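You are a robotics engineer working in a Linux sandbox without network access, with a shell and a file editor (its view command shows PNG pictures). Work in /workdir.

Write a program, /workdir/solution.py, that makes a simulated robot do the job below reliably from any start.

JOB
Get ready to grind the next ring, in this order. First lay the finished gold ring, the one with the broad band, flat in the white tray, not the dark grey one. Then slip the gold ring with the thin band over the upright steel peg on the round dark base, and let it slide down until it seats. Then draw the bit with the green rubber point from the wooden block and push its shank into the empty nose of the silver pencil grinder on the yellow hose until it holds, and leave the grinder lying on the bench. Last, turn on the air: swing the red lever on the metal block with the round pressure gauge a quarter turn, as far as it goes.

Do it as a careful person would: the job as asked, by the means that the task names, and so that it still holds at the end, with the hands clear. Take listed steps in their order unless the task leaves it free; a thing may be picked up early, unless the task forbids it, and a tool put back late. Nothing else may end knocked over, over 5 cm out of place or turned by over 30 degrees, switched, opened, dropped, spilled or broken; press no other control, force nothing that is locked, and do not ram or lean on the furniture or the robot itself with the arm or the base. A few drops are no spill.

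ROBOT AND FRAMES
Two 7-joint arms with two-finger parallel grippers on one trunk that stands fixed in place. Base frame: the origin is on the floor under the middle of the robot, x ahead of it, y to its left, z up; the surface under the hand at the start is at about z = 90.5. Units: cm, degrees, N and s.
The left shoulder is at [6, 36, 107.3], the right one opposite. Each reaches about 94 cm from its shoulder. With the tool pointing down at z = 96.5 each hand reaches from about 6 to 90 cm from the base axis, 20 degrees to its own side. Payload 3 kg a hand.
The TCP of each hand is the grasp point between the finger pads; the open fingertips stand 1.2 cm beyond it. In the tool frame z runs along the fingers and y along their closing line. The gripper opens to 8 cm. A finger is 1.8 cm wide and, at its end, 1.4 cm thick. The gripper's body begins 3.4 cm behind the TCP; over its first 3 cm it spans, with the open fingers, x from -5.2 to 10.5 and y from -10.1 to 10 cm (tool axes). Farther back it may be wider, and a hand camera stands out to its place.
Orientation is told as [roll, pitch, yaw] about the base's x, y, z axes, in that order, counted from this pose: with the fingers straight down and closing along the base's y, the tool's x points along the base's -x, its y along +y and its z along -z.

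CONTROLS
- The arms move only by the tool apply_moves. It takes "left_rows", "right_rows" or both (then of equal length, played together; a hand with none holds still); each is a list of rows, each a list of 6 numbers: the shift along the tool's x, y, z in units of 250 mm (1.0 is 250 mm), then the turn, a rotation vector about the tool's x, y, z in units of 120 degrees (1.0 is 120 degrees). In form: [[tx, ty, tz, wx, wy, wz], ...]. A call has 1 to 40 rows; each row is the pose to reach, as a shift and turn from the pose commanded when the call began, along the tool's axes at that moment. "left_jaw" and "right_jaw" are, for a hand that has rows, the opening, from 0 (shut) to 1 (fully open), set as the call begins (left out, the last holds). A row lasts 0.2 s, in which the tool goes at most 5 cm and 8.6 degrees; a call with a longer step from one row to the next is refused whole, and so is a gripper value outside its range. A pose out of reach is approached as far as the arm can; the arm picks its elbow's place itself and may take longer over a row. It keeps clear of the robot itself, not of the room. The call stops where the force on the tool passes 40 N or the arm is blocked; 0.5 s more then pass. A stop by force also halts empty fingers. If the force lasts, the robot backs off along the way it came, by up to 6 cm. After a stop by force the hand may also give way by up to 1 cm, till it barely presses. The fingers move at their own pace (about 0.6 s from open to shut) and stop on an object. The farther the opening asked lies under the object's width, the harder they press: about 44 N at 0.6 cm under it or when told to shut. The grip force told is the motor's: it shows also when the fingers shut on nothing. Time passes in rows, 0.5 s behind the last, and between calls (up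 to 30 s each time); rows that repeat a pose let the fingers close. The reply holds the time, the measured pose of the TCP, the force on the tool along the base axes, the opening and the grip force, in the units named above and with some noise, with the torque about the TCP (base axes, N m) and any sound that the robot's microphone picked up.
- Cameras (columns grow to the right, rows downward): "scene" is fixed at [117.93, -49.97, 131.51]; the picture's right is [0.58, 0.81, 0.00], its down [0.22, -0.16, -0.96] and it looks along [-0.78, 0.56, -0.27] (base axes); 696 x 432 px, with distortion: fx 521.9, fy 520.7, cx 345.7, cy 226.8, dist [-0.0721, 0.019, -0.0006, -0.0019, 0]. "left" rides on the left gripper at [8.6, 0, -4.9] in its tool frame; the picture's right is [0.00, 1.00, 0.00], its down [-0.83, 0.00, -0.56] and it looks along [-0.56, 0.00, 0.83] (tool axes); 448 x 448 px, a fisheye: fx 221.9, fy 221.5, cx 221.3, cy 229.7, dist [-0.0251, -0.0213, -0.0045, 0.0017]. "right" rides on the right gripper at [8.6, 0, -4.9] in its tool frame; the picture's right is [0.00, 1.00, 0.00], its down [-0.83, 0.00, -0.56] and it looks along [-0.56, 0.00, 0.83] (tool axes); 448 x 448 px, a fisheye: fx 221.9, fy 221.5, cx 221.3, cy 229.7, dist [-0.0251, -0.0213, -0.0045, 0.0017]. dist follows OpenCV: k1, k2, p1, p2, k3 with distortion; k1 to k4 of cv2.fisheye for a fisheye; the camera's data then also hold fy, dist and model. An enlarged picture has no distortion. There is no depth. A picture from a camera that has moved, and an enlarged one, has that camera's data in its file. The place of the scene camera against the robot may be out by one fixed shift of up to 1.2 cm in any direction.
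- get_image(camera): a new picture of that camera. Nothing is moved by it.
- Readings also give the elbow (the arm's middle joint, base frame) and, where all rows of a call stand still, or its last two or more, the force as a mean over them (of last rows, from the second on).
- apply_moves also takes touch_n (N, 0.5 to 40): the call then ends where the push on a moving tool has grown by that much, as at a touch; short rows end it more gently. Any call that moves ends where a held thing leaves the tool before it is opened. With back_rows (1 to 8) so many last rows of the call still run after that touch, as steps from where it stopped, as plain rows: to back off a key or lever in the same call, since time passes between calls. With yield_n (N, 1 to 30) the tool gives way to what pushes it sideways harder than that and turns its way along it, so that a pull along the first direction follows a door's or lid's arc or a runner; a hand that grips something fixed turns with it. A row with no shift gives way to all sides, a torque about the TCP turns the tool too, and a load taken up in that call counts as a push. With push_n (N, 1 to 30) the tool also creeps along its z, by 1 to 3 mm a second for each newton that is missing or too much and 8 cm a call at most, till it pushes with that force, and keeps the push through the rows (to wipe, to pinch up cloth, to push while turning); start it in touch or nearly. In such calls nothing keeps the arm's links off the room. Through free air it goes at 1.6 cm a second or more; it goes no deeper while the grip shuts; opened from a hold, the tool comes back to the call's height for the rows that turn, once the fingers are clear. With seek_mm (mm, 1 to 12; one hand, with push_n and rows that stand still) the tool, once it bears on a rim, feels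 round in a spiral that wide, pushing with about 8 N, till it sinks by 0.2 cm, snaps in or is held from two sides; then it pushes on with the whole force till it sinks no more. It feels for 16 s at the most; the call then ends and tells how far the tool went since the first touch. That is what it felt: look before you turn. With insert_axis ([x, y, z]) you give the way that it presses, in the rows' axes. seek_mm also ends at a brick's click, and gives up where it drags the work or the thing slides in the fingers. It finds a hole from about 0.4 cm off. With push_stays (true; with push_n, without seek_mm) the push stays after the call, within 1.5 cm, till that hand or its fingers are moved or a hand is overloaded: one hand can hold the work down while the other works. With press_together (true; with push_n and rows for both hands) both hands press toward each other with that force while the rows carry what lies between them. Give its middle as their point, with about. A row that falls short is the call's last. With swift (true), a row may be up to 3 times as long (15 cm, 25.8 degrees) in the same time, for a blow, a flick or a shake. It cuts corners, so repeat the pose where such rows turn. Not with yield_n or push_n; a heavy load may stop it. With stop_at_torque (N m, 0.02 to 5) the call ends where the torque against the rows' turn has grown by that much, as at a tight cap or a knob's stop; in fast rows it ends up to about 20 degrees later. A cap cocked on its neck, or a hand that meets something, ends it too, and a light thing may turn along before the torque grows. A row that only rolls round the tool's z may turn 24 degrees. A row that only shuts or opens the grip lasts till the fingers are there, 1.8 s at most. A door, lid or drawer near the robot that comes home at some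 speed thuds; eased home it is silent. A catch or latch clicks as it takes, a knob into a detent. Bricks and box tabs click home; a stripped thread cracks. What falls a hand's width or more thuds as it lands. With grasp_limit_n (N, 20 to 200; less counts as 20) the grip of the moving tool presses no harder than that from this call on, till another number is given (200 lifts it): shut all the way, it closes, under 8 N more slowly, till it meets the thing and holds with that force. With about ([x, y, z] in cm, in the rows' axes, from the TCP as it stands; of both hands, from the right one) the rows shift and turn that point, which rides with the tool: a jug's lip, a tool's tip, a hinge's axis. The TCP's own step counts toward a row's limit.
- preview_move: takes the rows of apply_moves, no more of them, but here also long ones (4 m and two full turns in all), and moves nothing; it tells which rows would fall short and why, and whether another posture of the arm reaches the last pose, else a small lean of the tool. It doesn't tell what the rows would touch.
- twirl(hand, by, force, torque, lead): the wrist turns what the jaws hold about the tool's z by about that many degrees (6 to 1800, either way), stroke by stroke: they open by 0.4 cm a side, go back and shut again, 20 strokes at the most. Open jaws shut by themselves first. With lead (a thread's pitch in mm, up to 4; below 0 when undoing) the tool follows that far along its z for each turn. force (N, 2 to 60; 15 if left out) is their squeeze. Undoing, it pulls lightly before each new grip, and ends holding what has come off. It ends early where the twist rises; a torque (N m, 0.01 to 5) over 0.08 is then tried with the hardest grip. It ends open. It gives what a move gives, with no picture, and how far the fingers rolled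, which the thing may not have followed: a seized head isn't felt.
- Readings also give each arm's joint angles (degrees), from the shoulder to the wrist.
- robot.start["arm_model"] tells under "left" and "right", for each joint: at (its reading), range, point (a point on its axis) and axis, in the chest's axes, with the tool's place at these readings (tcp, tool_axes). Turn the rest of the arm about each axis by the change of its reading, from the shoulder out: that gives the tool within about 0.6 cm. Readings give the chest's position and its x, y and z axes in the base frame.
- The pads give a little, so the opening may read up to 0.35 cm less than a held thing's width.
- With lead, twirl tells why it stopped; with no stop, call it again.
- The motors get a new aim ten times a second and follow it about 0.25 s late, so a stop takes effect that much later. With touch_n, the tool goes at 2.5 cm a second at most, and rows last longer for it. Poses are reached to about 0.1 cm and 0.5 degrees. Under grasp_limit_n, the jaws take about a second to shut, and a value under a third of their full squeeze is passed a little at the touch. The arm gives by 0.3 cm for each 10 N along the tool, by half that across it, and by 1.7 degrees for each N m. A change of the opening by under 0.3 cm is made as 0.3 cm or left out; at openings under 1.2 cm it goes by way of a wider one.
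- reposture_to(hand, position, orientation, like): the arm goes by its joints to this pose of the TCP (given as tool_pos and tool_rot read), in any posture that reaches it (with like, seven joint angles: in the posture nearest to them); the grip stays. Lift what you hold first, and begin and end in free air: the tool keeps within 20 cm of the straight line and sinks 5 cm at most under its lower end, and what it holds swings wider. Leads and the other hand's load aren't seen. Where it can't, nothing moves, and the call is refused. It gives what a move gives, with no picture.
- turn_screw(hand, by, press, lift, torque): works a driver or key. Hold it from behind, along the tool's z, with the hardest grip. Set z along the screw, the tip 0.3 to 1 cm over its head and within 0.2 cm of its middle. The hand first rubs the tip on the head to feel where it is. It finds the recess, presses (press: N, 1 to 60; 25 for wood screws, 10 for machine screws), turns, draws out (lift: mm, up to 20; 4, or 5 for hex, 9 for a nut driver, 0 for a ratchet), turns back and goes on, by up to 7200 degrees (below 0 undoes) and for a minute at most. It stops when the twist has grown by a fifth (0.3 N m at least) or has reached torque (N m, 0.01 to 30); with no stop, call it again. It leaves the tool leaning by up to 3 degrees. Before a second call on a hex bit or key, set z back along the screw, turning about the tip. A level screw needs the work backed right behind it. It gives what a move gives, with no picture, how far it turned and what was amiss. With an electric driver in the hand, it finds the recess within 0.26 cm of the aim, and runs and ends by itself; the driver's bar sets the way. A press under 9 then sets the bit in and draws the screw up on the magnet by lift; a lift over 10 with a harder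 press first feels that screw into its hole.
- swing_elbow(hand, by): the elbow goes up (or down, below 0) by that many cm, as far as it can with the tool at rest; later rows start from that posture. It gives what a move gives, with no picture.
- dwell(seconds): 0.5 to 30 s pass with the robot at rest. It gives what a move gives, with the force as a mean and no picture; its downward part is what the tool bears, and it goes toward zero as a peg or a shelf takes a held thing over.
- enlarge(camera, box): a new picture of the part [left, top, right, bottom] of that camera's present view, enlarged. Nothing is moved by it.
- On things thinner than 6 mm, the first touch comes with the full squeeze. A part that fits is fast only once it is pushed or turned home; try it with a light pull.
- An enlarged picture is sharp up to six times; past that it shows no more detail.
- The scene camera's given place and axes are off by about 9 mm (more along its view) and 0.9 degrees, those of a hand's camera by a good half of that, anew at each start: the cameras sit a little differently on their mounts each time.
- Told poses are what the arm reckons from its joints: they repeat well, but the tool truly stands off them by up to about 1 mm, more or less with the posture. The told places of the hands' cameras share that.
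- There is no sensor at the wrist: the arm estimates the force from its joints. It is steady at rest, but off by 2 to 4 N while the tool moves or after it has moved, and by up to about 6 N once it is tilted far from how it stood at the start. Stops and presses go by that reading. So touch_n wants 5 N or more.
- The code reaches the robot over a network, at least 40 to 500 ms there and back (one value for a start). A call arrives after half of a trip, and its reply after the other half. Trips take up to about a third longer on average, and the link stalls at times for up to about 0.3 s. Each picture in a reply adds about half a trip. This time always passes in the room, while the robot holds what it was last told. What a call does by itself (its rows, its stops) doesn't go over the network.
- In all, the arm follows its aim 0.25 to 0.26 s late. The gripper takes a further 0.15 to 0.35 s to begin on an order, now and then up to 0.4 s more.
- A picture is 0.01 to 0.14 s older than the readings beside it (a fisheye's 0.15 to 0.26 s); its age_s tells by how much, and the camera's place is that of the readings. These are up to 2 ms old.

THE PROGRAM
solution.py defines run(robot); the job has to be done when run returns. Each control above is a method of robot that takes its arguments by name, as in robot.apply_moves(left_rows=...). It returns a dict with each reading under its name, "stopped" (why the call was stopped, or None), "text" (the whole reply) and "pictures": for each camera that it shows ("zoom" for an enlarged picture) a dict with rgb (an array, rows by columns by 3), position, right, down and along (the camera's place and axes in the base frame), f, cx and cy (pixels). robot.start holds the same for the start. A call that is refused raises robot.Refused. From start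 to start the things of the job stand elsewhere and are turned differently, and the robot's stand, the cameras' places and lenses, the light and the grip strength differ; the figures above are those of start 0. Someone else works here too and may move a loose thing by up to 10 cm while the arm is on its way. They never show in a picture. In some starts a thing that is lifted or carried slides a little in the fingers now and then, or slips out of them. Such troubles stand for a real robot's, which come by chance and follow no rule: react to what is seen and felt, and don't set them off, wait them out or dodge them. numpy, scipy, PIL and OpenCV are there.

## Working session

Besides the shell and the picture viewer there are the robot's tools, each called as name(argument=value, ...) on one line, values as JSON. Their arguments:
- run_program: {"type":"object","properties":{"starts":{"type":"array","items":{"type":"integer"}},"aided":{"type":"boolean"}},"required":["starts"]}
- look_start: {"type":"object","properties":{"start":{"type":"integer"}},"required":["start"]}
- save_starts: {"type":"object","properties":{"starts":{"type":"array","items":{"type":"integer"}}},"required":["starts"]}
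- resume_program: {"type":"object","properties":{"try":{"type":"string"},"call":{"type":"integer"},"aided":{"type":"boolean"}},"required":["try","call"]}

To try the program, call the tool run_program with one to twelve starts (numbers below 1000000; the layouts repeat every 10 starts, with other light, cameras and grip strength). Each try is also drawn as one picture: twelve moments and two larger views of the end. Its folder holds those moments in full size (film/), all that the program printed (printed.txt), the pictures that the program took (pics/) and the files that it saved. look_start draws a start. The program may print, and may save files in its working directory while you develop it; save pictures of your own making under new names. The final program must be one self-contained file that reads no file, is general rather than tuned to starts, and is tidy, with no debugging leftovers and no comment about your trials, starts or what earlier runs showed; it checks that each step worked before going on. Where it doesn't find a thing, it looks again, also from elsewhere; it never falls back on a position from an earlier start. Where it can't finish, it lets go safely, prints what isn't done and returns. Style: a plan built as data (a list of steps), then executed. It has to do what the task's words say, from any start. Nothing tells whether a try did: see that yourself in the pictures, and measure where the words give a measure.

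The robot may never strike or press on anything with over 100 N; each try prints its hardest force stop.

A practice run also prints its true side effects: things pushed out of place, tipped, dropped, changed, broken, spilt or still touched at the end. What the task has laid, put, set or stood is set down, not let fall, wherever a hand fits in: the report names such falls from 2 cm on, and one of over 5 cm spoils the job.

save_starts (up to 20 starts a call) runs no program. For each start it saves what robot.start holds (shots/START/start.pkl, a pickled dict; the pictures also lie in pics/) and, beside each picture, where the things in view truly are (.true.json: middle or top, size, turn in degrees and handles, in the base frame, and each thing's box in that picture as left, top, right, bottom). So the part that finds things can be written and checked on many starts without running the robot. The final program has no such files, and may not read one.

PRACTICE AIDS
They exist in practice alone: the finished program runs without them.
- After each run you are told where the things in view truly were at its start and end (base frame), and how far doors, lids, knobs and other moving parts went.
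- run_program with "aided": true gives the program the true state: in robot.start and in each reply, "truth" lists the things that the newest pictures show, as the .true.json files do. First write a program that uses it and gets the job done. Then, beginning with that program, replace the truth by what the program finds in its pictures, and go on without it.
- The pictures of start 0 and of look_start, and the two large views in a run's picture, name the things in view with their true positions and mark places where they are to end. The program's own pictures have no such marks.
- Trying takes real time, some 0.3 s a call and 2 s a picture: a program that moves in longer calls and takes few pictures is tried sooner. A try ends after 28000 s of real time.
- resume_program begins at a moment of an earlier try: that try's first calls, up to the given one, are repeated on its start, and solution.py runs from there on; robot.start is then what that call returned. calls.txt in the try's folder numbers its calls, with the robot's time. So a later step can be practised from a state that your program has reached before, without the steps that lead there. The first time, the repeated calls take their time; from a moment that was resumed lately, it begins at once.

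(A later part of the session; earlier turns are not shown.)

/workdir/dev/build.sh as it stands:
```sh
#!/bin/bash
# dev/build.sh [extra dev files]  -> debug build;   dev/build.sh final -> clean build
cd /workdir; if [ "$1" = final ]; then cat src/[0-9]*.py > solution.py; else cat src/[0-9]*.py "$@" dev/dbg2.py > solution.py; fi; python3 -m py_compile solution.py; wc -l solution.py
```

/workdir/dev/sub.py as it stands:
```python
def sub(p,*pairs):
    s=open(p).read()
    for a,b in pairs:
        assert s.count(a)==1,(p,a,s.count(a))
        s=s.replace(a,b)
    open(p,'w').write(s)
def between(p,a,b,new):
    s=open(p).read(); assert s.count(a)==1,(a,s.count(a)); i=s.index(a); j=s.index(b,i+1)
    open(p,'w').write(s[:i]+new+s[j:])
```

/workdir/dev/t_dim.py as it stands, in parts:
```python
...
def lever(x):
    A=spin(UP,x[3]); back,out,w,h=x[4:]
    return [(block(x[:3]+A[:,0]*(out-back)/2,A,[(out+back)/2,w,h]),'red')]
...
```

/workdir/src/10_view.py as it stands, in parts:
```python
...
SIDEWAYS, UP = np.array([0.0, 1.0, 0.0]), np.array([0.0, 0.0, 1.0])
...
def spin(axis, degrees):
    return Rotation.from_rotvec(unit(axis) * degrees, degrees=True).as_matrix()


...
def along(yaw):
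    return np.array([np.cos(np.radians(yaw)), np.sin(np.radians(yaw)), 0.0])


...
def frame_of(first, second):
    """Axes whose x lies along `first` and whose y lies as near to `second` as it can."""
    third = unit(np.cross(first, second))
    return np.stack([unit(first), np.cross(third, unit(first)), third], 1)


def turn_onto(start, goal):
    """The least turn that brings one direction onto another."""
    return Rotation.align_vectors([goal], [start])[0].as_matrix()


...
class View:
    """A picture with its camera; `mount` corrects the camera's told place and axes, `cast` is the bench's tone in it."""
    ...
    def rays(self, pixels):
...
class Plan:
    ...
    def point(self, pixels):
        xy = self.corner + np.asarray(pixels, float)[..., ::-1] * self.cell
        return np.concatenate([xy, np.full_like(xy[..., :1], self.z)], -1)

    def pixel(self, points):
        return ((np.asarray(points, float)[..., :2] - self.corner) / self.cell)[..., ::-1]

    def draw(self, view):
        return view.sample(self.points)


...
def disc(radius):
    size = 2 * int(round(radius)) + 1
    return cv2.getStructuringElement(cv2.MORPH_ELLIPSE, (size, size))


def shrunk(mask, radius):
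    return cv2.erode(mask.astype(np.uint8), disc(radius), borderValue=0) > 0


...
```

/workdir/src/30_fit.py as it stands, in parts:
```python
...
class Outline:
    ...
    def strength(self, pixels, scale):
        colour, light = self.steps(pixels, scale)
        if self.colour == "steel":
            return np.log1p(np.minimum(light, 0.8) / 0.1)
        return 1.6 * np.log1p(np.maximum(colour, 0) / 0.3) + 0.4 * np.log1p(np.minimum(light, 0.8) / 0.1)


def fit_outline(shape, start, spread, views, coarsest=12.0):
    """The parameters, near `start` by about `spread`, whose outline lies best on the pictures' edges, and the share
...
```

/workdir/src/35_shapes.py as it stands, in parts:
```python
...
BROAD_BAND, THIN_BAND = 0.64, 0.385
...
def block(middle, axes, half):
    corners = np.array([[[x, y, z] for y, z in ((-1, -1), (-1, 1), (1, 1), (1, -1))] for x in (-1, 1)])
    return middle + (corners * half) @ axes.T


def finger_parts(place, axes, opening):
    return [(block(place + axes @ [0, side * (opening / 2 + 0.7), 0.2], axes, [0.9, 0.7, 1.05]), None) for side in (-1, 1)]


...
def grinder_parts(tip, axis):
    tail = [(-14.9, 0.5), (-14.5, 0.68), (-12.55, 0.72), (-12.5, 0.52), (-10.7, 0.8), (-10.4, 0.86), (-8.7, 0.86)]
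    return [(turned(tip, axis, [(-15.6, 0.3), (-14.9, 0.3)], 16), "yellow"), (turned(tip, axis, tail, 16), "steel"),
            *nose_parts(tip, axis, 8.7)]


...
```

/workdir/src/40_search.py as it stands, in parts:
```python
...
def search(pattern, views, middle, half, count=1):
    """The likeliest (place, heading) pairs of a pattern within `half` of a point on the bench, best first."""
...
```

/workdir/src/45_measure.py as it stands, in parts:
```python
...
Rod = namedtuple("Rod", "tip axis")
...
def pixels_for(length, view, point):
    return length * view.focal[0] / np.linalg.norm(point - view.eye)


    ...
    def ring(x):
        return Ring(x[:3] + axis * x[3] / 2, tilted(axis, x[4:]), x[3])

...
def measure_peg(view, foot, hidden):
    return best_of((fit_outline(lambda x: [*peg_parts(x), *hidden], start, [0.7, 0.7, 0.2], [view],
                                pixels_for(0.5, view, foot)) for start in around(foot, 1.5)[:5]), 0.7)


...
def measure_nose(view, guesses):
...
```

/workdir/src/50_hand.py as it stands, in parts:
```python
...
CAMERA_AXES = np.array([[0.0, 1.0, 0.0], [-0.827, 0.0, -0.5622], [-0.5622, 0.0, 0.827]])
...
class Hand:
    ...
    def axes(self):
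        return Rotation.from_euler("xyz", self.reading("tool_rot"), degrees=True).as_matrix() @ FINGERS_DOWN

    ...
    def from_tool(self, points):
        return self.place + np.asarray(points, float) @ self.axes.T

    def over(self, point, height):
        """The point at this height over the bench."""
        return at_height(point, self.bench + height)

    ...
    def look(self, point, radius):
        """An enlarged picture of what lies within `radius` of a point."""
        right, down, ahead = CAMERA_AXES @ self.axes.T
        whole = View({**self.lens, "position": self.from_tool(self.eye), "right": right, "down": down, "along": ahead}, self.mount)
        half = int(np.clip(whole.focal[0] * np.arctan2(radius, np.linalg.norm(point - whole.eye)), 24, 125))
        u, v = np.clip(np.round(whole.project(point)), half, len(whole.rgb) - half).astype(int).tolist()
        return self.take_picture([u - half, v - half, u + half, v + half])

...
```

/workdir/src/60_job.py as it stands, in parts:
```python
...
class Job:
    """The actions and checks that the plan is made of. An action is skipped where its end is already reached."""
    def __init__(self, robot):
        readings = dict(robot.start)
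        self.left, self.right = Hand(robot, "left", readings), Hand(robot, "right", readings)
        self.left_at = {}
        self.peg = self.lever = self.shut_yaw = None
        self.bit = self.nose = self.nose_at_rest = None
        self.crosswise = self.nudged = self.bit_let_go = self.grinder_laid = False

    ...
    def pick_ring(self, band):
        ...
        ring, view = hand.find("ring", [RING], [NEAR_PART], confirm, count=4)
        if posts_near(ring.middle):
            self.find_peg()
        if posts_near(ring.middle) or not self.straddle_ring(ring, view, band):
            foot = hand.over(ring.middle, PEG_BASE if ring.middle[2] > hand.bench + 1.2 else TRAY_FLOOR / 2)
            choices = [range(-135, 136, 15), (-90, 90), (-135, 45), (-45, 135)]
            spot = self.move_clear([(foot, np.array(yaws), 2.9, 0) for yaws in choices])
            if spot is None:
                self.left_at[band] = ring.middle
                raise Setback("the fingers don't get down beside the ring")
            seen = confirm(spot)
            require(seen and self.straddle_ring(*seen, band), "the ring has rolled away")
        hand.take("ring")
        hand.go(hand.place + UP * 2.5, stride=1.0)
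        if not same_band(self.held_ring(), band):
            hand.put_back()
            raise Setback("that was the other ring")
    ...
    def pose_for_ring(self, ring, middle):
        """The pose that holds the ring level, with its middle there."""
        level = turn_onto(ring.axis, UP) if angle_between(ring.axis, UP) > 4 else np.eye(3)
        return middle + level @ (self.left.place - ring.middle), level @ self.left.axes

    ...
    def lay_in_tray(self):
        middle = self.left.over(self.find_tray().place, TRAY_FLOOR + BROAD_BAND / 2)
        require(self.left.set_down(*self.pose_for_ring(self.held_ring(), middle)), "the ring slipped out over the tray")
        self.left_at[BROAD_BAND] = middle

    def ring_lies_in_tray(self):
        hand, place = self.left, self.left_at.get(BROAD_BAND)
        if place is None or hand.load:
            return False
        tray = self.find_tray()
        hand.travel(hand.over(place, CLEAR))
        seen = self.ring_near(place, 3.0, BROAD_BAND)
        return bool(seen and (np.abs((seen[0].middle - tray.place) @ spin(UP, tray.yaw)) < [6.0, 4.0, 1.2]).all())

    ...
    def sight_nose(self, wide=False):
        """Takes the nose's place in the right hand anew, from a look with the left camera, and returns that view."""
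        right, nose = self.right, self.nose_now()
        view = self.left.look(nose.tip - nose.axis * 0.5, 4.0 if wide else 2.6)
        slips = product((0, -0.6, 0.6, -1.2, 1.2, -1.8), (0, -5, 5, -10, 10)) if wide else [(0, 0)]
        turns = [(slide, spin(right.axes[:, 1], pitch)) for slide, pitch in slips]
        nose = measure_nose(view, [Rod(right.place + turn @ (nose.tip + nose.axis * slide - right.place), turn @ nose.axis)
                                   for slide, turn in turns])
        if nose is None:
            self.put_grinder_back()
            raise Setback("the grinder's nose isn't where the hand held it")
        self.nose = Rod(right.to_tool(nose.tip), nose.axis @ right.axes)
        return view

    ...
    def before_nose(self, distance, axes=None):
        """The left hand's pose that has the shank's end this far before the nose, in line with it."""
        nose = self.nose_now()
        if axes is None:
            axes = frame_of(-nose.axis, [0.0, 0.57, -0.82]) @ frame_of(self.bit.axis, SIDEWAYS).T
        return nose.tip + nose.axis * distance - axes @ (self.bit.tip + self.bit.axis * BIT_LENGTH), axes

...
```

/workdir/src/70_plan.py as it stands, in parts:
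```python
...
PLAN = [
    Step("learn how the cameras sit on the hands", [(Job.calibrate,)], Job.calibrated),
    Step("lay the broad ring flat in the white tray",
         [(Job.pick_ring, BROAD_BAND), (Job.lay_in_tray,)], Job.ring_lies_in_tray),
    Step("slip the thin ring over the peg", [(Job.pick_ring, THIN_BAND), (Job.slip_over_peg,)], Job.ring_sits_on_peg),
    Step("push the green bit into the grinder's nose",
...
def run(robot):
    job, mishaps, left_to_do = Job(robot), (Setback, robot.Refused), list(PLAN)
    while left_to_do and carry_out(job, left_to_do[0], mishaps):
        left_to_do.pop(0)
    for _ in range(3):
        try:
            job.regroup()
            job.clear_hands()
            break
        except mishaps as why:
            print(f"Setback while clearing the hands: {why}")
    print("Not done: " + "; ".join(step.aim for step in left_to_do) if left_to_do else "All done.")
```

```bash
cd /workdir; python3 - <<'EOF'
exec(open('dev/sub.py').read())
sub('src/60_job.py',
("self.left_at = {}\n        self.peg = self.lever = self.shut_yaw = None","self.ring_left_at = self.peg = self.lever = self.shut_yaw = None"),
("self.left_at[band] = ring.middle","self.ring_left_at = ring.middle"),
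("self.left_at[BROAD_BAND] = middle","self.ring_left_at = middle"),
("self.left, self.left_at.get(BROAD_BAND)","self.left, self.ring_left_at"))
EOF
dev/build.sh
```

```text
1605 solution.py
```

run_program(starts=[68,69,70,71,72,73], aided=true)

```text
start 68: the program ran to its end; ended at 277 s after 166 calls; force stops 0; side effects: none; picture: runs/034_start68/film.png
truly, at the start (base frame, cm): broad cast ring middle [46.5, 13.9, 90.8], turned 70.0 degrees; white ring tray top [48.2, 33.0, 90.8], turned -158.0 degrees; rough ring middle [49.8, 2.9, 90.7], turned 125.0 degrees; steel ring peg top [36.9, 1.9, 94.4], turned 91.0 degrees; pencil air grinder middle [57.5, -10.2, 91.5], turned 80.0 degrees; red air cock middle [64.0, -33.8, 96.7], turned to 0.0 degrees (shut 0.0, open 90.0); knurled throttle collar middle [55.2, -10.1, 91.4], turned to 0.0 degrees (shut 0.0, open 90.0); yellow grinder hose middle [66.2, -21.8, 91.8]; wooden ring stick middle [61.8, 26.0, 91.6], turned 94.0 degrees; blow gun trigger middle [62.2, -1.3, 91.4], turned to -0.0 degrees (shut 0.0, open 14.0); blue blow gun middle [64.6, 1.5, 91.4], turned 90.0 degrees; red rouge bar middle [70.0, 19.0, 91.6], turned 100.0 degrees; white felt bob middle [76.0, 10.0, 93.5], turned 90.0 degrees; steel ring peg middle [36.9, 1.9, 94.7], turned 91.0 degrees; cotton polishing mop middle [66.0, -50.6, 102.0], turned to 0.0 degrees (shut 0.0, open 360.0)
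truly, at the end (base frame, cm): broad cast ring middle [47.9, 33.4, 91.2], turned 0.0 degrees; white ring tray top [48.2, 33.0, 90.8], turned -158.0 degrees; rough ring middle [36.8, 1.9, 95.4], turned 154.0 degrees; steel ring peg top [36.9, 1.9, 94.4], turned 91.0 degrees; pencil air grinder middle [57.7, -10.1, 91.5], turned 80.0 degrees; red air cock middle [65.8, -32.0, 96.7], turned to 90.0 degrees (shut 0.0, open 90.0); white ring tray middle [48.2, 33.0, 91.3], turned -158.0 degrees; wooden ring stick middle [61.8, 26.0, 91.6], turned 94.0 degrees; yellow polishing cloth middle [70.2, 40.2, 90.6], its own corners [[79.0, 31.8, 90.6], [78.6, 48.5, 90.7], [61.9, 48.3, 90.8], [62.2, 31.7, 90.6]], 100% lying open; red rouge bar middle [70.0, 19.0, 91.6], turned 100.0 degrees; cotton polishing mop middle [66.0, -50.6, 102.0], turned to 0.0 degrees (shut 0.0, open 360.0); vice jaw middle [33.2, -62.0, 97.5], slid to -0.0 (shut 0.0, open 8.0); vice screw bar middle [25.7, -62.0, 95.1], turned to -0.0 degrees (shut 0.0, open 200.0); white felt bob middle [76.0, 10.2, 93.5], turned 94.0 degrees; press ram middle [83.0, 56.0, 104.2], slid to 0.0 (shut 0.0, open 4.2); steel ring peg middle [36.9, 1.9, 94.7], turned 91.0 degrees
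truly, parts that move: red air cock turns from 0 (shut) to 90 (open) degrees: 0 at the start, 0 to 90 on the way, 90 at the end; knurled throttle collar turns from 0 (shut) to 90 (open) degrees: 0 at the start, 0 to 0 on the way, 0 at the end; blow gun trigger turns from 0 (shut) to 14 (open) degrees: -0 at the start, -0 to -0 on the way, -0 at the end; cotton polishing mop turns from 0 (shut) to 360 (open) degrees: 0 at the start, 0 to 0 on the way, 0 at the end; vice jaw slides from 0 (shut) to 80 (open) mm: -0 at the start, -0 to -0 on the way, -0 at the end; vice screw bar turns from 0 (shut) to 200 (open) degrees: -0 at the start, -0 to -0 on the way, -0 at the end; press ram slides from 0 (shut) to 42 (open) mm: 0 at the start, 0 to 0 on the way, 0 at the end; bench scale tare button slides from 0 (shut) to 2 (open) mm: -0 at the start, -0 to -0 on the way, -0 at the end
All done.

start 69: the program ran to its end; ended at 314 s after 166 calls; force stops 0; side effects: none; picture: runs/034_start69/film.png
truly, at the start (base frame, cm): broad cast ring middle [40.3, 40.5, 90.8], turned -16.0 degrees; white ring tray top [52.6, 49.6, 90.8], turned -89.0 degrees; rough ring middle [46.4, 24.3, 90.7], turned -56.0 degrees; steel ring peg top [44.0, 5.9, 94.4], turned 83.0 degrees; pencil air grinder middle [57.5, -5.2, 91.5], turned 80.0 degrees; red air cock middle [64.0, -28.7, 96.7], turned to 0.0 degrees (shut 0.0, open 90.0); knurled throttle collar middle [55.2, -5.1, 91.4], turned to 0.0 degrees (shut 0.0, open 90.0); steel ring peg middle [44.0, 5.9, 94.7], turned 83.0 degrees; yellow grinder hose middle [66.3, -16.8, 91.8]; wooden ring stick middle [61.8, 31.0, 91.6], turned 94.0 degrees; blow gun trigger middle [62.2, 3.7, 91.4], turned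 to -0.0 degrees (shut 0.0, open 14.0); blue blow gun middle [64.6, 6.5, 91.4], turned 90.0 degrees
truly, at the end (base frame, cm): broad cast ring middle [52.5, 49.7, 91.2], turned 14.0 degrees; white ring tray top [52.6, 49.6, 90.8], turned -89.0 degrees; rough ring middle [44.1, 5.9, 95.4], turned -17.0 degrees; steel ring peg top [44.0, 5.9, 94.4], turned 83.0 degrees; pencil air grinder middle [57.8, -5.1, 91.5], turned 80.0 degrees; red air cock middle [65.8, -27.0, 96.7], turned to 90.0 degrees (shut 0.0, open 90.0); wooden ring stick middle [61.8, 31.0, 91.6], turned 94.0 degrees; white ring tray middle [52.6, 49.6, 91.3], turned -89.0 degrees; red rouge bar middle [70.0, 24.0, 91.6], turned 100.0 degrees; vice jaw middle [33.2, -57.0, 97.5], slid to -0.0 (shut 0.0, open 8.0); yellow polishing cloth middle [70.2, 45.3, 90.6], its own corners [[79.0, 36.8, 90.6], [78.6, 53.6, 90.7], [61.9, 53.4, 90.8], [62.2, 36.7, 90.6]], 100% lying open; cotton polishing mop middle [66.0, -45.5, 102.0], turned to 0.0 degrees (shut 0.0, open 360.0); vice screw bar middle [25.7, -57.0, 95.1], turned to -0.0 degrees (shut 0.0, open 200.0); white felt bob middle [76.0, 15.4, 93.5], turned 90.0 degrees; steel ring peg middle [44.0, 5.9, 94.7], turned 83.0 degrees; blow gun trigger middle [62.2, 3.7, 91.4], turned to -0.0 degrees (shut 0.0, open 14.0)
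truly, parts that move: red air cock turns from 0 (shut) to 90 (open) degrees: 0 at the start, 0 to 90 on the way, 90 at the end; knurled throttle collar turns from 0 (shut) to 90 (open) degrees: 0 at the start, 0 to 0 on the way, 0 at the end; blow gun trigger turns from 0 (shut) to 14 (open) degrees: -0 at the start, -0 to -0 on the way, -0 at the end; vice jaw slides from 0 (shut) to 80 (open) mm: -0 at the start, -0 to -0 on the way, -0 at the end; cotton polishing mop turns from 0 (shut) to 360 (open) degrees: 0 at the start, 0 to 0 on the way, 0 at the end; vice screw bar turns from 0 (shut) to 200 (open) degrees: -0 at the start, -0 to -0 on the way, -0 at the end; press ram slides from 0 (shut) to 42 (open) mm: 0 at the start, 0 to 0 on the way, 0 at the end; press lever turns from 0 (shut) to 110 (open) degrees: -0 at the start, -0 to -0 on the way, -0 at the end
All done.

start 70: the program ran to its end; ended at 330 s after 202 calls; force stops 0; side effects: none; picture: runs/034_start70/film.png
truly, at the start (base frame, cm): broad cast ring middle [56.2, 8.3, 90.8], turned -55.0 degrees; white ring tray top [50.7, 46.3, 90.8], turned 179.0 degrees; rough ring middle [60.1, 21.9, 90.7], turned -97.0 degrees; steel ring peg top [48.2, -7.0, 94.4], turned 179.0 degrees; pencil air grinder middle [62.5, -5.2, 91.5], turned 79.0 degrees; red air cock middle [69.0, -28.8, 96.7], turned to 0.0 degrees (shut 0.0, open 90.0); cotton polishing mop middle [71.0, -45.6, 102.0], turned to 0.0 degrees (shut 0.0, open 360.0); wooden ring stick middle [66.8, 31.0, 91.6], turned 94.0 degrees; steel ring peg middle [48.2, -7.0, 94.7], turned 179.0 degrees; yellow grinder hose middle [71.6, -17.0, 91.9]; knurled throttle collar middle [60.2, -5.1, 91.4], turned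 to 0.0 degrees (shut 0.0, open 90.0); blow gun trigger middle [67.2, 3.7, 91.4], turned to -0.0 degrees (shut 0.0, open 14.0)
truly, at the end (base frame, cm): broad cast ring middle [50.5, 46.4, 91.2], turned 16.0 degrees; white ring tray top [50.7, 46.3, 90.8], turned 179.0 degrees; rough ring middle [48.1, -7.0, 95.4], turned -178.0 degrees; steel ring peg top [48.2, -7.0, 94.4], turned 179.0 degrees; pencil air grinder middle [62.7, -5.1, 91.5], turned 78.0 degrees; red air cock middle [70.8, -27.0, 96.7], turned to 90.0 degrees (shut 0.0, open 90.0); white ring tray middle [50.7, 46.3, 91.3], turned 179.0 degrees; wooden ring stick middle [66.8, 31.0, 91.6], turned 94.0 degrees; vice jaw middle [38.2, -57.0, 97.5], slid to -0.0 (shut 0.0, open 8.0); red rouge bar middle [75.0, 24.0, 91.6], turned 100.0 degrees; vice screw bar middle [30.7, -57.0, 95.1], turned to -0.0 degrees (shut 0.0, open 200.0); yellow polishing cloth middle [75.2, 45.2, 90.6], its own corners [[84.0, 36.8, 90.6], [83.6, 53.5, 90.7], [66.9, 53.3, 90.8], [67.2, 36.7, 90.6]], 100% lying open; cotton polishing mop middle [71.0, -45.6, 102.0], turned to 0.0 degrees (shut 0.0, open 360.0); white felt bob middle [81.0, 15.1, 93.5], turned 91.0 degrees; blow gun trigger middle [67.2, 3.6, 91.4], turned to -0.0 degrees (shut 0.0, open 14.0); blue blow gun middle [69.6, 6.5, 91.4], turned 90.0 degrees
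truly, parts that move: red air cock turns from 0 (shut) to 90 (open) degrees: 0 at the start, 0 to 90 on the way, 90 at the end; cotton polishing mop turns from 0 (shut) to 360 (open) degrees: 0 at the start, 0 to 0 on the way, 0 at the end; knurled throttle collar turns from 0 (shut) to 90 (open) degrees: 0 at the start, 0 to 0.1 on the way, 0.1 at the end; blow gun trigger turns from 0 (shut) to 14 (open) degrees: -0 at the start, -0 to -0 on the way, -0 at the end; vice jaw slides from 0 (shut) to 80 (open) mm: -0 at the start, -0 to -0 on the way, -0 at the end; vice screw bar turns from 0 (shut) to 200 (open) degrees: -0 at the start, -0 to -0 on the way, -0 at the end; press ram slides from 0 (shut) to 42 (open) mm: 0 at the start, 0 to 0 on the way, 0 at the end; bench scale tare button slides from 0 (shut) to 2 (open) mm: -0 at the start, -0 to -0 on the way, -0 at the end
Setback while trying to push the green bit into the grinder's nose: the left hand stopped: stopped in row 16 (left hand): the held thing left the tool; the commanded pose is now the measured one
All done.

start 71: the program ran to its end; ended at 316 s after 178 calls; force stops 0; side effects: none; picture: runs/034_start71/film.png
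truly, at the start (base frame, cm): broad cast ring middle [33.7, 30.2, 90.8], turned 93.0 degrees; white ring tray top [41.9, 50.5, 90.8], turned -162.0 degrees; rough ring middle [42.9, 15.4, 90.7], turned -112.0 degrees; steel ring peg top [38.4, 5.8, 94.4], turned -19.0 degrees; pencil air grinder middle [57.5, -0.2, 91.5], turned 80.0 degrees; red air cock middle [64.0, -23.8, 96.7], turned to 0.0 degrees (shut 0.0, open 90.0); knurled throttle collar middle [55.2, -0.1, 91.4], turned to 0.0 degrees (shut 0.0, open 90.0); wooden ring stick middle [61.8, 36.0, 91.6], turned 94.0 degrees; yellow grinder hose middle [66.2, -11.8, 91.8]; steel ring peg middle [38.4, 5.8, 94.7], turned -19.0 degrees; cotton polishing mop middle [66.0, -40.6, 102.0], turned to 0.0 degrees (shut 0.0, open 360.0); red rouge bar middle [70.0, 29.0, 91.6], turned 100.0 degrees; blow gun trigger middle [62.2, 8.7, 91.4], turned to -0.0 degrees (shut 0.0, open 14.0); white ring tray middle [41.9, 50.5, 91.3], turned -162.0 degrees; blue blow gun middle [64.6, 11.5, 91.4], turned 90.0 degrees; blue blow gun hose middle [71.8, 0.2, 91.0]
truly, at the end (base frame, cm): broad cast ring middle [41.6, 50.4, 91.2], turned -163.0 degrees; white ring tray top [41.9, 50.5, 90.8], turned -163.0 degrees; rough ring middle [38.5, 5.8, 95.4], turned -22.0 degrees; steel ring peg top [38.4, 5.8, 94.4], turned -19.0 degrees; pencil air grinder middle [58.0, -0.2, 91.5], turned 83.0 degrees; red air cock middle [65.8, -22.0, 96.7], turned to 90.0 degrees (shut 0.0, open 90.0); wooden ring stick middle [61.8, 36.0, 91.6], turned 94.0 degrees; red rouge bar middle [70.0, 29.0, 91.6], turned 100.0 degrees; vice jaw middle [33.2, -52.0, 97.5], slid to -0.0 (shut 0.0, open 8.0); white ring tray middle [41.9,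 50.5, 91.3], turned -163.0 degrees; cotton polishing mop middle [66.0, -40.6, 102.0], turned to 0.0 degrees (shut 0.0, open 360.0); yellow polishing cloth middle [70.2, 50.2, 90.6], its own corners [[79.0, 41.8, 90.6], [78.6, 58.5, 90.7], [61.9, 58.3, 90.8], [62.2, 41.7, 90.6]], 100% lying open; white felt bob middle [76.0, 20.2, 93.5], turned 90.0 degrees; vice screw bar middle [25.7, -52.0, 95.1], turned to -0.0 degrees (shut 0.0, open 200.0); blow gun trigger middle [62.2, 8.6, 91.4], turned to -0.0 degrees (shut 0.0, open 14.0); blue blow gun middle [64.6, 11.5, 91.4], turned 90.0 degrees
truly, parts that move: red air cock turns from 0 (shut) to 90 (open) degrees: 0 at the start, 0 to 90 on the way, 90 at the end; knurled throttle collar turns from 0 (shut) to 90 (open) degrees: 0 at the start, 0 to 0 on the way, 0 at the end; cotton polishing mop turns from 0 (shut) to 360 (open) degrees: 0 at the start, 0 to 0 on the way, 0 at the end; blow gun trigger turns from 0 (shut) to 14 (open) degrees: -0 at the start, -0 to -0 on the way, -0 at the end; vice jaw slides from 0 (shut) to 80 (open) mm: -0 at the start, -0 to -0 on the way, -0 at the end; vice screw bar turns from 0 (shut) to 200 (open) degrees: -0 at the start, -0 to -0 on the way, -0 at the end; bench scale tare button slides from 0 (shut) to 2 (open) mm: -0 at the start, -0 to -0 on the way, -0 at the end; press ram slides from 0 (shut) to 42 (open) mm: 0 at the start, 0 to 0 on the way, 0 at the end
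All done.

start 72: the program ran to its end; ended at 331 s after 169 calls; force stops 0; side effects: none; picture: runs/034_start72/film.png
truly, at the start (base frame, cm): broad cast ring middle [57.4, 31.3, 90.8], turned 157.0 degrees; white ring tray top [53.0, 48.7, 90.8], turned -6.0 degrees; rough ring middle [52.5, 29.1, 90.7], turned 154.0 degrees; steel ring peg top [46.7, 4.6, 94.4], turned 23.0 degrees; pencil air grinder middle [67.5, -5.2, 91.5], turned 80.0 degrees; red air cock middle [74.0, -28.8, 96.7], turned to 0.0 degrees (shut 0.0, open 90.0); yellow grinder hose middle [76.2, -16.8, 91.8]; knurled throttle collar middle [65.2, -5.1, 91.4], turned to 0.0 degrees (shut 0.0, open 90.0); cotton polishing mop middle [76.0, -45.6, 102.0], turned to 0.0 degrees (shut 0.0, open 360.0); wooden ring stick middle [71.8, 31.0, 91.6], turned 94.0 degrees; white ring tray middle [53.0, 48.7, 91.3], turned -6.0 degrees; blue blow gun hose middle [81.8, -4.8, 91.0]; blow gun trigger middle [72.2, 3.7, 91.4], turned to -0.0 degrees (shut 0.0, open 14.0); steel ring peg middle [46.7, 4.6, 94.7], turned 23.0 degrees; blue blow gun middle [74.6, 6.5, 91.4], turned 90.0 degrees; red rouge bar middle [80.0, 24.0, 91.6], turned 100.0 degrees
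truly, at the end (base frame, cm): broad cast ring middle [52.6, 48.8, 91.2], turned 157.0 degrees; white ring tray top [53.0, 48.6, 90.8], turned -6.0 degrees; rough ring middle [46.6, 4.6, 95.4], turned 164.0 degrees; steel ring peg top [46.7, 4.6, 94.4], turned 23.0 degrees; pencil air grinder middle [67.8, -5.1, 91.5], turned 81.0 degrees; red air cock middle [75.8, -27.0, 96.7], turned to 90.0 degrees (shut 0.0, open 90.0); white ring tray middle [53.0, 48.6, 91.3], turned -6.0 degrees; vice jaw middle [43.2, -57.0, 97.5], slid to -0.0 (shut 0.0, open 8.0); wooden ring stick middle [71.8, 31.0, 91.6], turned 94.0 degrees; vice screw bar middle [35.7, -57.0, 95.1], turned to -0.0 degrees (shut 0.0, open 200.0); steel ring peg middle [46.7, 4.6, 94.7], turned 23.0 degrees; red rouge bar middle [80.0, 24.0, 91.6], turned 100.0 degrees; yellow polishing cloth middle [80.2, 45.2, 90.6], its own corners [[89.0, 36.8, 90.6], [88.6, 53.5, 90.7], [71.9, 53.3, 90.8], [72.2, 36.7, 90.6]], 100% lying open; cotton polishing mop middle [76.0, -45.6, 102.0], turned to 0.0 degrees (shut 0.0, open 360.0); blow gun trigger middle [72.2, 3.6, 91.4], turned to -0.0 degrees (shut 0.0, open 14.0); white felt bob middle [86.1, 15.2, 93.5], turned 90.0 degrees
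truly, parts that move: red air cock turns from 0 (shut) to 90 (open) degrees: 0 at the start, 0 to 90 on the way, 90 at the end; knurled throttle collar turns from 0 (shut) to 90 (open) degrees: 0 at the start, 0 to 0 on the way, 0 at the end; cotton polishing mop turns from 0 (shut) to 360 (open) degrees: 0 at the start, 0 to 0 on the way, 0 at the end; blow gun trigger turns from 0 (shut) to 14 (open) degrees: -0 at the start, -0 to -0 on the way, -0 at the end; vice jaw slides from 0 (shut) to 80 (open) mm: -0 at the start, -0 to -0 on the way, -0 at the end; vice screw bar turns from 0 (shut) to 200 (open) degrees: -0 at the start, -0 to -0 on the way, -0 at the end; press ram slides from 0 (shut) to 42 (open) mm: 0 at the start, 0 to 0 on the way, 0 at the end; bench scale tare button slides from 0 (shut) to 2 (open) mm: -0 at the start, -0 to -0 on the way, -0 at the end
All done.

start 73: the program ran to its end; ended at 293 s after 171 calls; force stops 0; side effects: none; picture: runs/034_start73/film.png
truly, at the start (base frame, cm): broad cast ring middle [43.7, 10.6, 90.8], turned -29.0 degrees; white ring tray top [43.1, 42.1, 90.8], turned 48.0 degrees; rough ring middle [52.9, 9.2, 90.7], turned -98.0 degrees; steel ring peg top [55.0, 22.5, 94.4], turned -154.0 degrees; pencil air grinder middle [62.5, -0.2, 91.5], turned 80.0 degrees; red air cock middle [69.0, -23.8, 96.7], turned to 0.0 degrees (shut 0.0, open 90.0); cotton polishing mop middle [71.0, -40.6, 102.0], turned to 0.0 degrees (shut 0.0, open 360.0); yellow grinder hose middle [71.2, -11.8, 91.8]; knurled throttle collar middle [60.2, -0.1, 91.4], turned to 0.0 degrees (shut 0.0, open 90.0); steel ring peg middle [55.0, 22.5, 94.7], turned -154.0 degrees; white ring tray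 middle [43.1, 42.1, 91.3], turned 48.0 degrees; blow gun trigger middle [67.2, 8.7, 91.4], turned to -0.0 degrees (shut 0.0, open 14.0); wooden ring stick middle [66.8, 36.0, 91.6], turned 94.0 degrees; blue blow gun hose middle [76.8, 0.2, 91.0]; blue blow gun middle [69.6, 11.5, 91.4], turned 90.0 degrees
truly, at the end (base frame, cm): broad cast ring middle [43.0, 42.0, 91.2], turned -19.0 degrees; white ring tray top [43.1, 42.0, 90.8], turned 48.0 degrees; rough ring middle [54.9, 22.5, 95.4], turned -168.0 degrees; steel ring peg top [55.0, 22.5, 94.4], turned -154.0 degrees; pencil air grinder middle [62.8, 0.1, 91.5], turned 78.0 degrees; red air cock middle [70.8, -22.0, 96.7], turned to 90.0 degrees (shut 0.0, open 90.0); steel ring peg middle [55.0, 22.5, 94.7], turned -154.0 degrees; white ring tray middle [43.1, 42.0, 91.3], turned 48.0 degrees; wooden ring stick middle [66.8, 36.0, 91.6], turned 94.0 degrees; vice jaw middle [38.2, -52.0, 97.5], slid to -0.0 (shut 0.0, open 8.0); vice screw bar middle [30.7, -52.0, 95.1], turned to -0.0 degrees (shut 0.0, open 200.0); red rouge bar middle [75.0, 29.0, 91.6], turned 100.0 degrees; cotton polishing mop middle [71.0, -40.6, 102.0], turned to 0.0 degrees (shut 0.0, open 360.0); yellow polishing cloth middle [75.2, 50.2, 90.6], its own corners [[84.0, 41.8, 90.6], [83.6, 58.5, 90.7], [66.9, 58.3, 90.8], [67.2, 41.7, 90.6]], 100% lying open; blow gun trigger middle [67.2, 8.7, 91.4], turned to -0.0 degrees (shut 0.0, open 14.0); white felt bob middle [81.0, 20.1, 93.5], turned 90.0 degrees
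truly, parts that move: red air cock turns from 0 (shut) to 90 (open) degrees: 0 at the start, 0 to 90 on the way, 90 at the end; cotton polishing mop turns from 0 (shut) to 360 (open) degrees: 0 at the start, 0 to 0 on the way, 0 at the end; knurled throttle collar turns from 0 (shut) to 90 (open) degrees: 0 at the start, 0 to 0 on the way, 0 at the end; blow gun trigger turns from 0 (shut) to 14 (open) degrees: -0 at the start, -0 to -0 on the way, -0 at the end; vice jaw slides from 0 (shut) to 80 (open) mm: -0 at the start, -0 to -0 on the way, -0 at the end; vice screw bar turns from 0 (shut) to 200 (open) degrees: -0 at the start, -0 to -0 on the way, -0 at the end; blue cleaner button slides from 0 (shut) to 2 (open) mm: -0 at the start, -0 to -0 on the way, -0 at the end
All done.
```

```bash
cd /workdir; cat > dev/sum.py <<'EOF'
import sys,re,glob,numpy as np
for d in sorted(glob.glob(sys.argv[1])):
    L=open(d+'/dbg.txt').read().split('\n')
    dep=[l.strip()[6:] for l in L if 'DEPTH' in l]
    def last(n):
        m=[l for l in L if l.strip().startswith('T '+n)]
        return np.array(eval(re.search(r'\[.*\]',m[-1]).group())) if m else None
    b,g=last('green rubber point'),last('pencil air grinder')
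    print(d[5:],'| probes',dep,'| bit-grinder',None if b is None else np.round(b-g,1),'| shank',[l.split()[-1] for l in L if 'bare_shank' in l],'|',[l[4:60] for l in L if l.startswith('!!!')], '| 40N' if any('passed its limit' in l for l in L) else '')
EOF
python3 dev/sum.py 'runs/034*'; grep -n "left the tool" runs/034_start70/dbg.txt | cut -c1-200
```

```text
034_start68 | probes ['0.32 off [0.09 0.02]'] | bit-grinder [ 8.5 -0.3  0.2] | shank ['1.30'] | [] 
034_start69 | probes ['0.27 off [ 0.   -0.02]'] | bit-grinder [ 8.4 -0.5  0.2] | shank ['1.32'] | [] 
034_start70 | probes ['-0.08 off [-0.04 -0.  ]', '0.35 off [ 0.13 -0.05]'] | bit-grinder [ 8.5 -0.4  0.2] | shank ['1.52'] | ['the left hand stopped: stopped in row 16 (left hand): th'] 
034_start71 | probes ['-0.13 off [-0.04  0.09]', '-0.10 off [ 0.07 -0.08]', '0.22 off [-0.12 -0.08]'] | bit-grinder [ 8.5 -0.4  0.5] | shank ['1.32'] | [] 
034_start72 | probes ['-0.07 off [-0.08 -0.03]', '0.30 off [0.09 0.03]'] | bit-grinder [ 8.5 -0.3  0.2] | shank ['1.30'] | [] 
034_start73 | probes ['-0.05 off [-0.04  0.06]', '0.32 off [ 0.07 -0.05]'] | bit-grinder [ 8.5 -0.6  0.2] | shank ['1.28'] | [] 
202:120 L {'left_rows': 16} [52.03, 34.01, 112.08] [0.0, -0.2, 0.0] F[-0.1, 1.5, 0.6] w0.0 stopped in row 16 (left hand): the held thing left the tool; the commanded pose is now the measured one thud,
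204:!!! the left hand stopped: stopped in row 16 (left hand): the held thing left the tool; the commanded pose is now the measured one
```

```bash
cd /workdir; awk 'length>120{print FILENAME":"FNR": "$0}' src/*.py; python3 -m pyflakes --version 2>/dev/null; python3 - <<'EOF'
import ast,re,glob
s=''.join(open(f).read() for f in sorted(glob.glob('src/[0-9]*.py')))
t=ast.parse(s); names=set()
for n in ast.walk(t):
    if isinstance(n,(ast.FunctionDef,ast.ClassDef)): names.add(n.name)
    if isinstance(n,ast.Name) and isinstance(n.ctx,ast.Store): names.add(n.id)
    if isinstance(n,ast.Attribute) and isinstance(n.ctx,ast.Store): names.add(n.attr)
loads=set()
for n in ast.walk(t):
    if isinstance(n,ast.Name) and isinstance(n.ctx,ast.Load): loads.add(n.id)
    if isinstance(n,ast.Attribute) and isinstance(n.ctx,ast.Load): loads.add(n.attr)
print(names-loads)
for w in ('\.pixel(','\.point(','\.cell','\.z\b','\.draw(','shrunk(','disc(','turn_onto(','frame_of(','\.rays('): print(w,len(re.findall(w.replace('(','\\('),s)))
EOF
python3 - <<'EOF'
import re,glob,numpy as np
for d in sorted(glob.glob('/workdir/runs/0[2-3]*')):
    try: L=open(d+'/dbg.txt').read().split('\n')
    except: continue
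    if any('DROP' in l for l in L): continue
    for n in ('rough ring','broad cast ring','white ring tray','green rubber point'):
        P=[np.array(eval(re.search(r'\[.*\]',l).group())) for l in L if l.strip().startswith('T '+n)]
        if len(P)>1:
            for a,b in zip(P,P[1:]):
                if abs(b[2]-P[0][2])>0.5: break
                if np.linalg.norm(a-b)>1: print(d[-11:],n,a,b)
EOF
```

```text
src/10_view.py:66:     """A picture with its camera; `mount` corrects the camera's told place and axes, `cast` is the bench's tone in it."""
src/30_fit.py:82:         score = sum(o.strength(p + np.tensordot(tries, m, 1), scale).sum(1) for o, p, m in zip(outlines, pixels, motion))
src/35_shapes.py:29:     return [(block(place + axes @ [0, side * (opening / 2 + 0.7), 0.2], axes, [0.9, 0.7, 1.05]), None) for side in (-1, 1)]
src/45_measure.py:157:         x, support = fit_outline(lambda x: grinder_parts(*nose(x)), [0, aside, 0, turn, 0], [0.25, 0.4, 0.15, 0.04, 0.015],
src/50_hand.py:71:             count = int(np.ceil(max(1, np.linalg.norm((goal - start)[:3]) / stride, np.linalg.norm((goal - start)[3:]) / turn)))
src/50_hand.py:181:         whole = View({**self.lens, "position": self.from_tool(self.eye), "right": right, "down": down, "along": ahead}, self.mount)
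src/60_job.py:170:         """The ring in the fingers. Where it doesn't stand out from what is behind it, the hand turns and looks again."""
src/60_job.py:215:         return None if place is None else measure_peg(view, hand.over(place, 0), finger_parts(hand.place, hand.axes, 0.0))
src/60_job.py:380:         nose = measure_nose(view, [Rod(right.place + turn @ (nose.tip + nose.axis * slide - right.place), turn @ nose.axis)
src/60_job.py:514:             corner = self.lever.place + 4.2 * along(self.shut_yaw + angle) - (0.5 + clearance) * along(self.shut_yaw + angle + 90)
{'__init__', 'run', '_'}
\.pixel( 0
\.point( 2
\.cell 3
\.z 0
\.draw( 2
shrunk( 3
disc( 3
turn_onto( 3
frame_of( 3
\.rays( 2<stdin>:13: SyntaxWarning: invalid escape sequence '\.'
<stdin>:13: SyntaxWarning: invalid escape sequence '\.'
<stdin>:13: SyntaxWarning: invalid escape sequence '\.'
<stdin>:13: SyntaxWarning: invalid escape sequence '\.'
<stdin>:13: SyntaxWarning: invalid escape sequence '\.'
<stdin>:13: SyntaxWarning: invalid escape sequence '\.'
```

```bash
cd /workdir; python3 - <<'EOF'
exec(open('dev/sub.py').read())
sub('src/10_view.py',
('"""A picture with its camera; `mount` corrects the camera\'s told place and axes, `cast` is the bench\'s tone in it."""',
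 '"""A picture with its camera; `mount` corrects the camera\'s told pose, and `cast` is the bench\'s tone in it."""'),
('''    def pixel(self, points):
        return ((np.asarray(points, float)[..., :2] - self.corner) / self.cell)[..., ::-1]

''',''))
sub('src/30_fit.py',
('''        score = sum(o.strength(p + np.tensordot(tries, m, 1), scale).sum(1) for o, p, m in zip(outlines, pixels, motion))
''','''        score = sum(outline.strength(at + np.tensordot(tries, moves, 1), scale).sum(1)
                    for outline, at, moves in zip(outlines, pixels, motion))
'''))
sub('src/35_shapes.py',
('''    return [(block(place + axes @ [0, side * (opening / 2 + 0.7), 0.2], axes, [0.9, 0.7, 1.05]), None) for side in (-1, 1)]
''','''    middles = [place + axes @ [0, side * (opening / 2 + 0.7), 0.2] for side in (-1, 1)]
    return [(block(middle, axes, [0.9, 0.7, 1.05]), None) for middle in middles]
'''))
sub('src/45_measure.py',
('''        x, support = fit_outline(lambda x: grinder_parts(*nose(x)), [0, aside, 0, turn, 0], [0.25, 0.4, 0.15, 0.04, 0.015],
                                 [view], pixels_for(0.3, view, tip))
''','''        x, support = fit_outline(lambda x: grinder_parts(*nose(x)), [0, aside, 0, turn, 0],
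                                 [0.25, 0.4, 0.15, 0.04, 0.015], [view], pixels_for(0.3, view, tip))
'''))
sub('src/50_hand.py',
('''            count = int(np.ceil(max(1, np.linalg.norm((goal - start)[:3]) / stride, np.linalg.norm((goal - start)[3:]) / turn)))
''','''            length, angle = np.linalg.norm((goal - start).reshape(2, 3), axis=1)
            count = int(np.ceil(max(1, length / stride, angle / turn)))
'''),
('''        right, down, ahead = CAMERA_AXES @ self.axes.T
        whole = View({**self.lens, "position": self.from_tool(self.eye), "right": right, "down": down, "along": ahead}, self.mount)
''','''        pose = dict(zip(("right", "down", "along"), CAMERA_AXES @ self.axes.T), position=self.from_tool(self.eye))
        whole = View({**self.lens, **pose}, self.mount)
'''))
sub('src/60_job.py',
("Where it doesn't stand out from what is behind it, the hand turns and looks again.","Where it doesn't stand out from its background, the hand turns and looks again."),
('''        return None if place is None else measure_peg(view, hand.over(place, 0), finger_parts(hand.place, hand.axes, 0.0))
''','''        fingers = finger_parts(hand.place, hand.axes, 0.0)
        return None if place is None else measure_peg(view, hand.over(place, 0), fingers)
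'''),
('''        turns = [(slide, spin(right.axes[:, 1], pitch)) for slide, pitch in slips]
        nose = measure_nose(view, [Rod(right.place + turn @ (nose.tip + nose.axis * slide - right.place), turn @ nose.axis)
                                   for slide, turn in turns])
''','''        slid = [(nose.tip + nose.axis * slide - right.place, spin(right.axes[:, 1], pitch)) for slide, pitch in slips]
        nose = measure_nose(view, [Rod(right.place + turn @ tip, turn @ nose.axis) for tip, turn in slid])
'''),
('''            corner = self.lever.place + 4.2 * along(self.shut_yaw + angle) - (0.5 + clearance) * along(self.shut_yaw + angle + 90)
''','''            corner = self.lever.place + spin(UP, self.shut_yaw + angle) @ [4.2, -0.5 - clearance, 0]
'''))
sub('src/70_plan.py',
('''    job, mishaps, left_to_do = Job(robot), (Setback, robot.Refused), list(PLAN)
''','''    job, left_to_do = Job(robot), list(PLAN)
    mishaps = (Setback, robot.Refused, ValueError, cv2.error)  # the last two: a fit to a picture breaks down
'''))
EOF
awk 'length>120{print FILENAME":"FNR": "$0}' src/*.py; grep -n "\.pixel(" dev/*.py | head -3; dev/build.sh final; grep -n -i "start\b\|trial\|run \|debug" solution.py | grep -v "start[,)\[:. ]" | head
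```

```text
dev/t_clear.py:8:    for k,(p,_) in enumerate(f): cv2.circle(im,tuple(plan.pixel(p).astype(int).tolist()),25,(255,0,0) if k==0 else (0,0,255),1)
1547 solution.pygrep: Unmatched [, [^, [:, [., or [=
```

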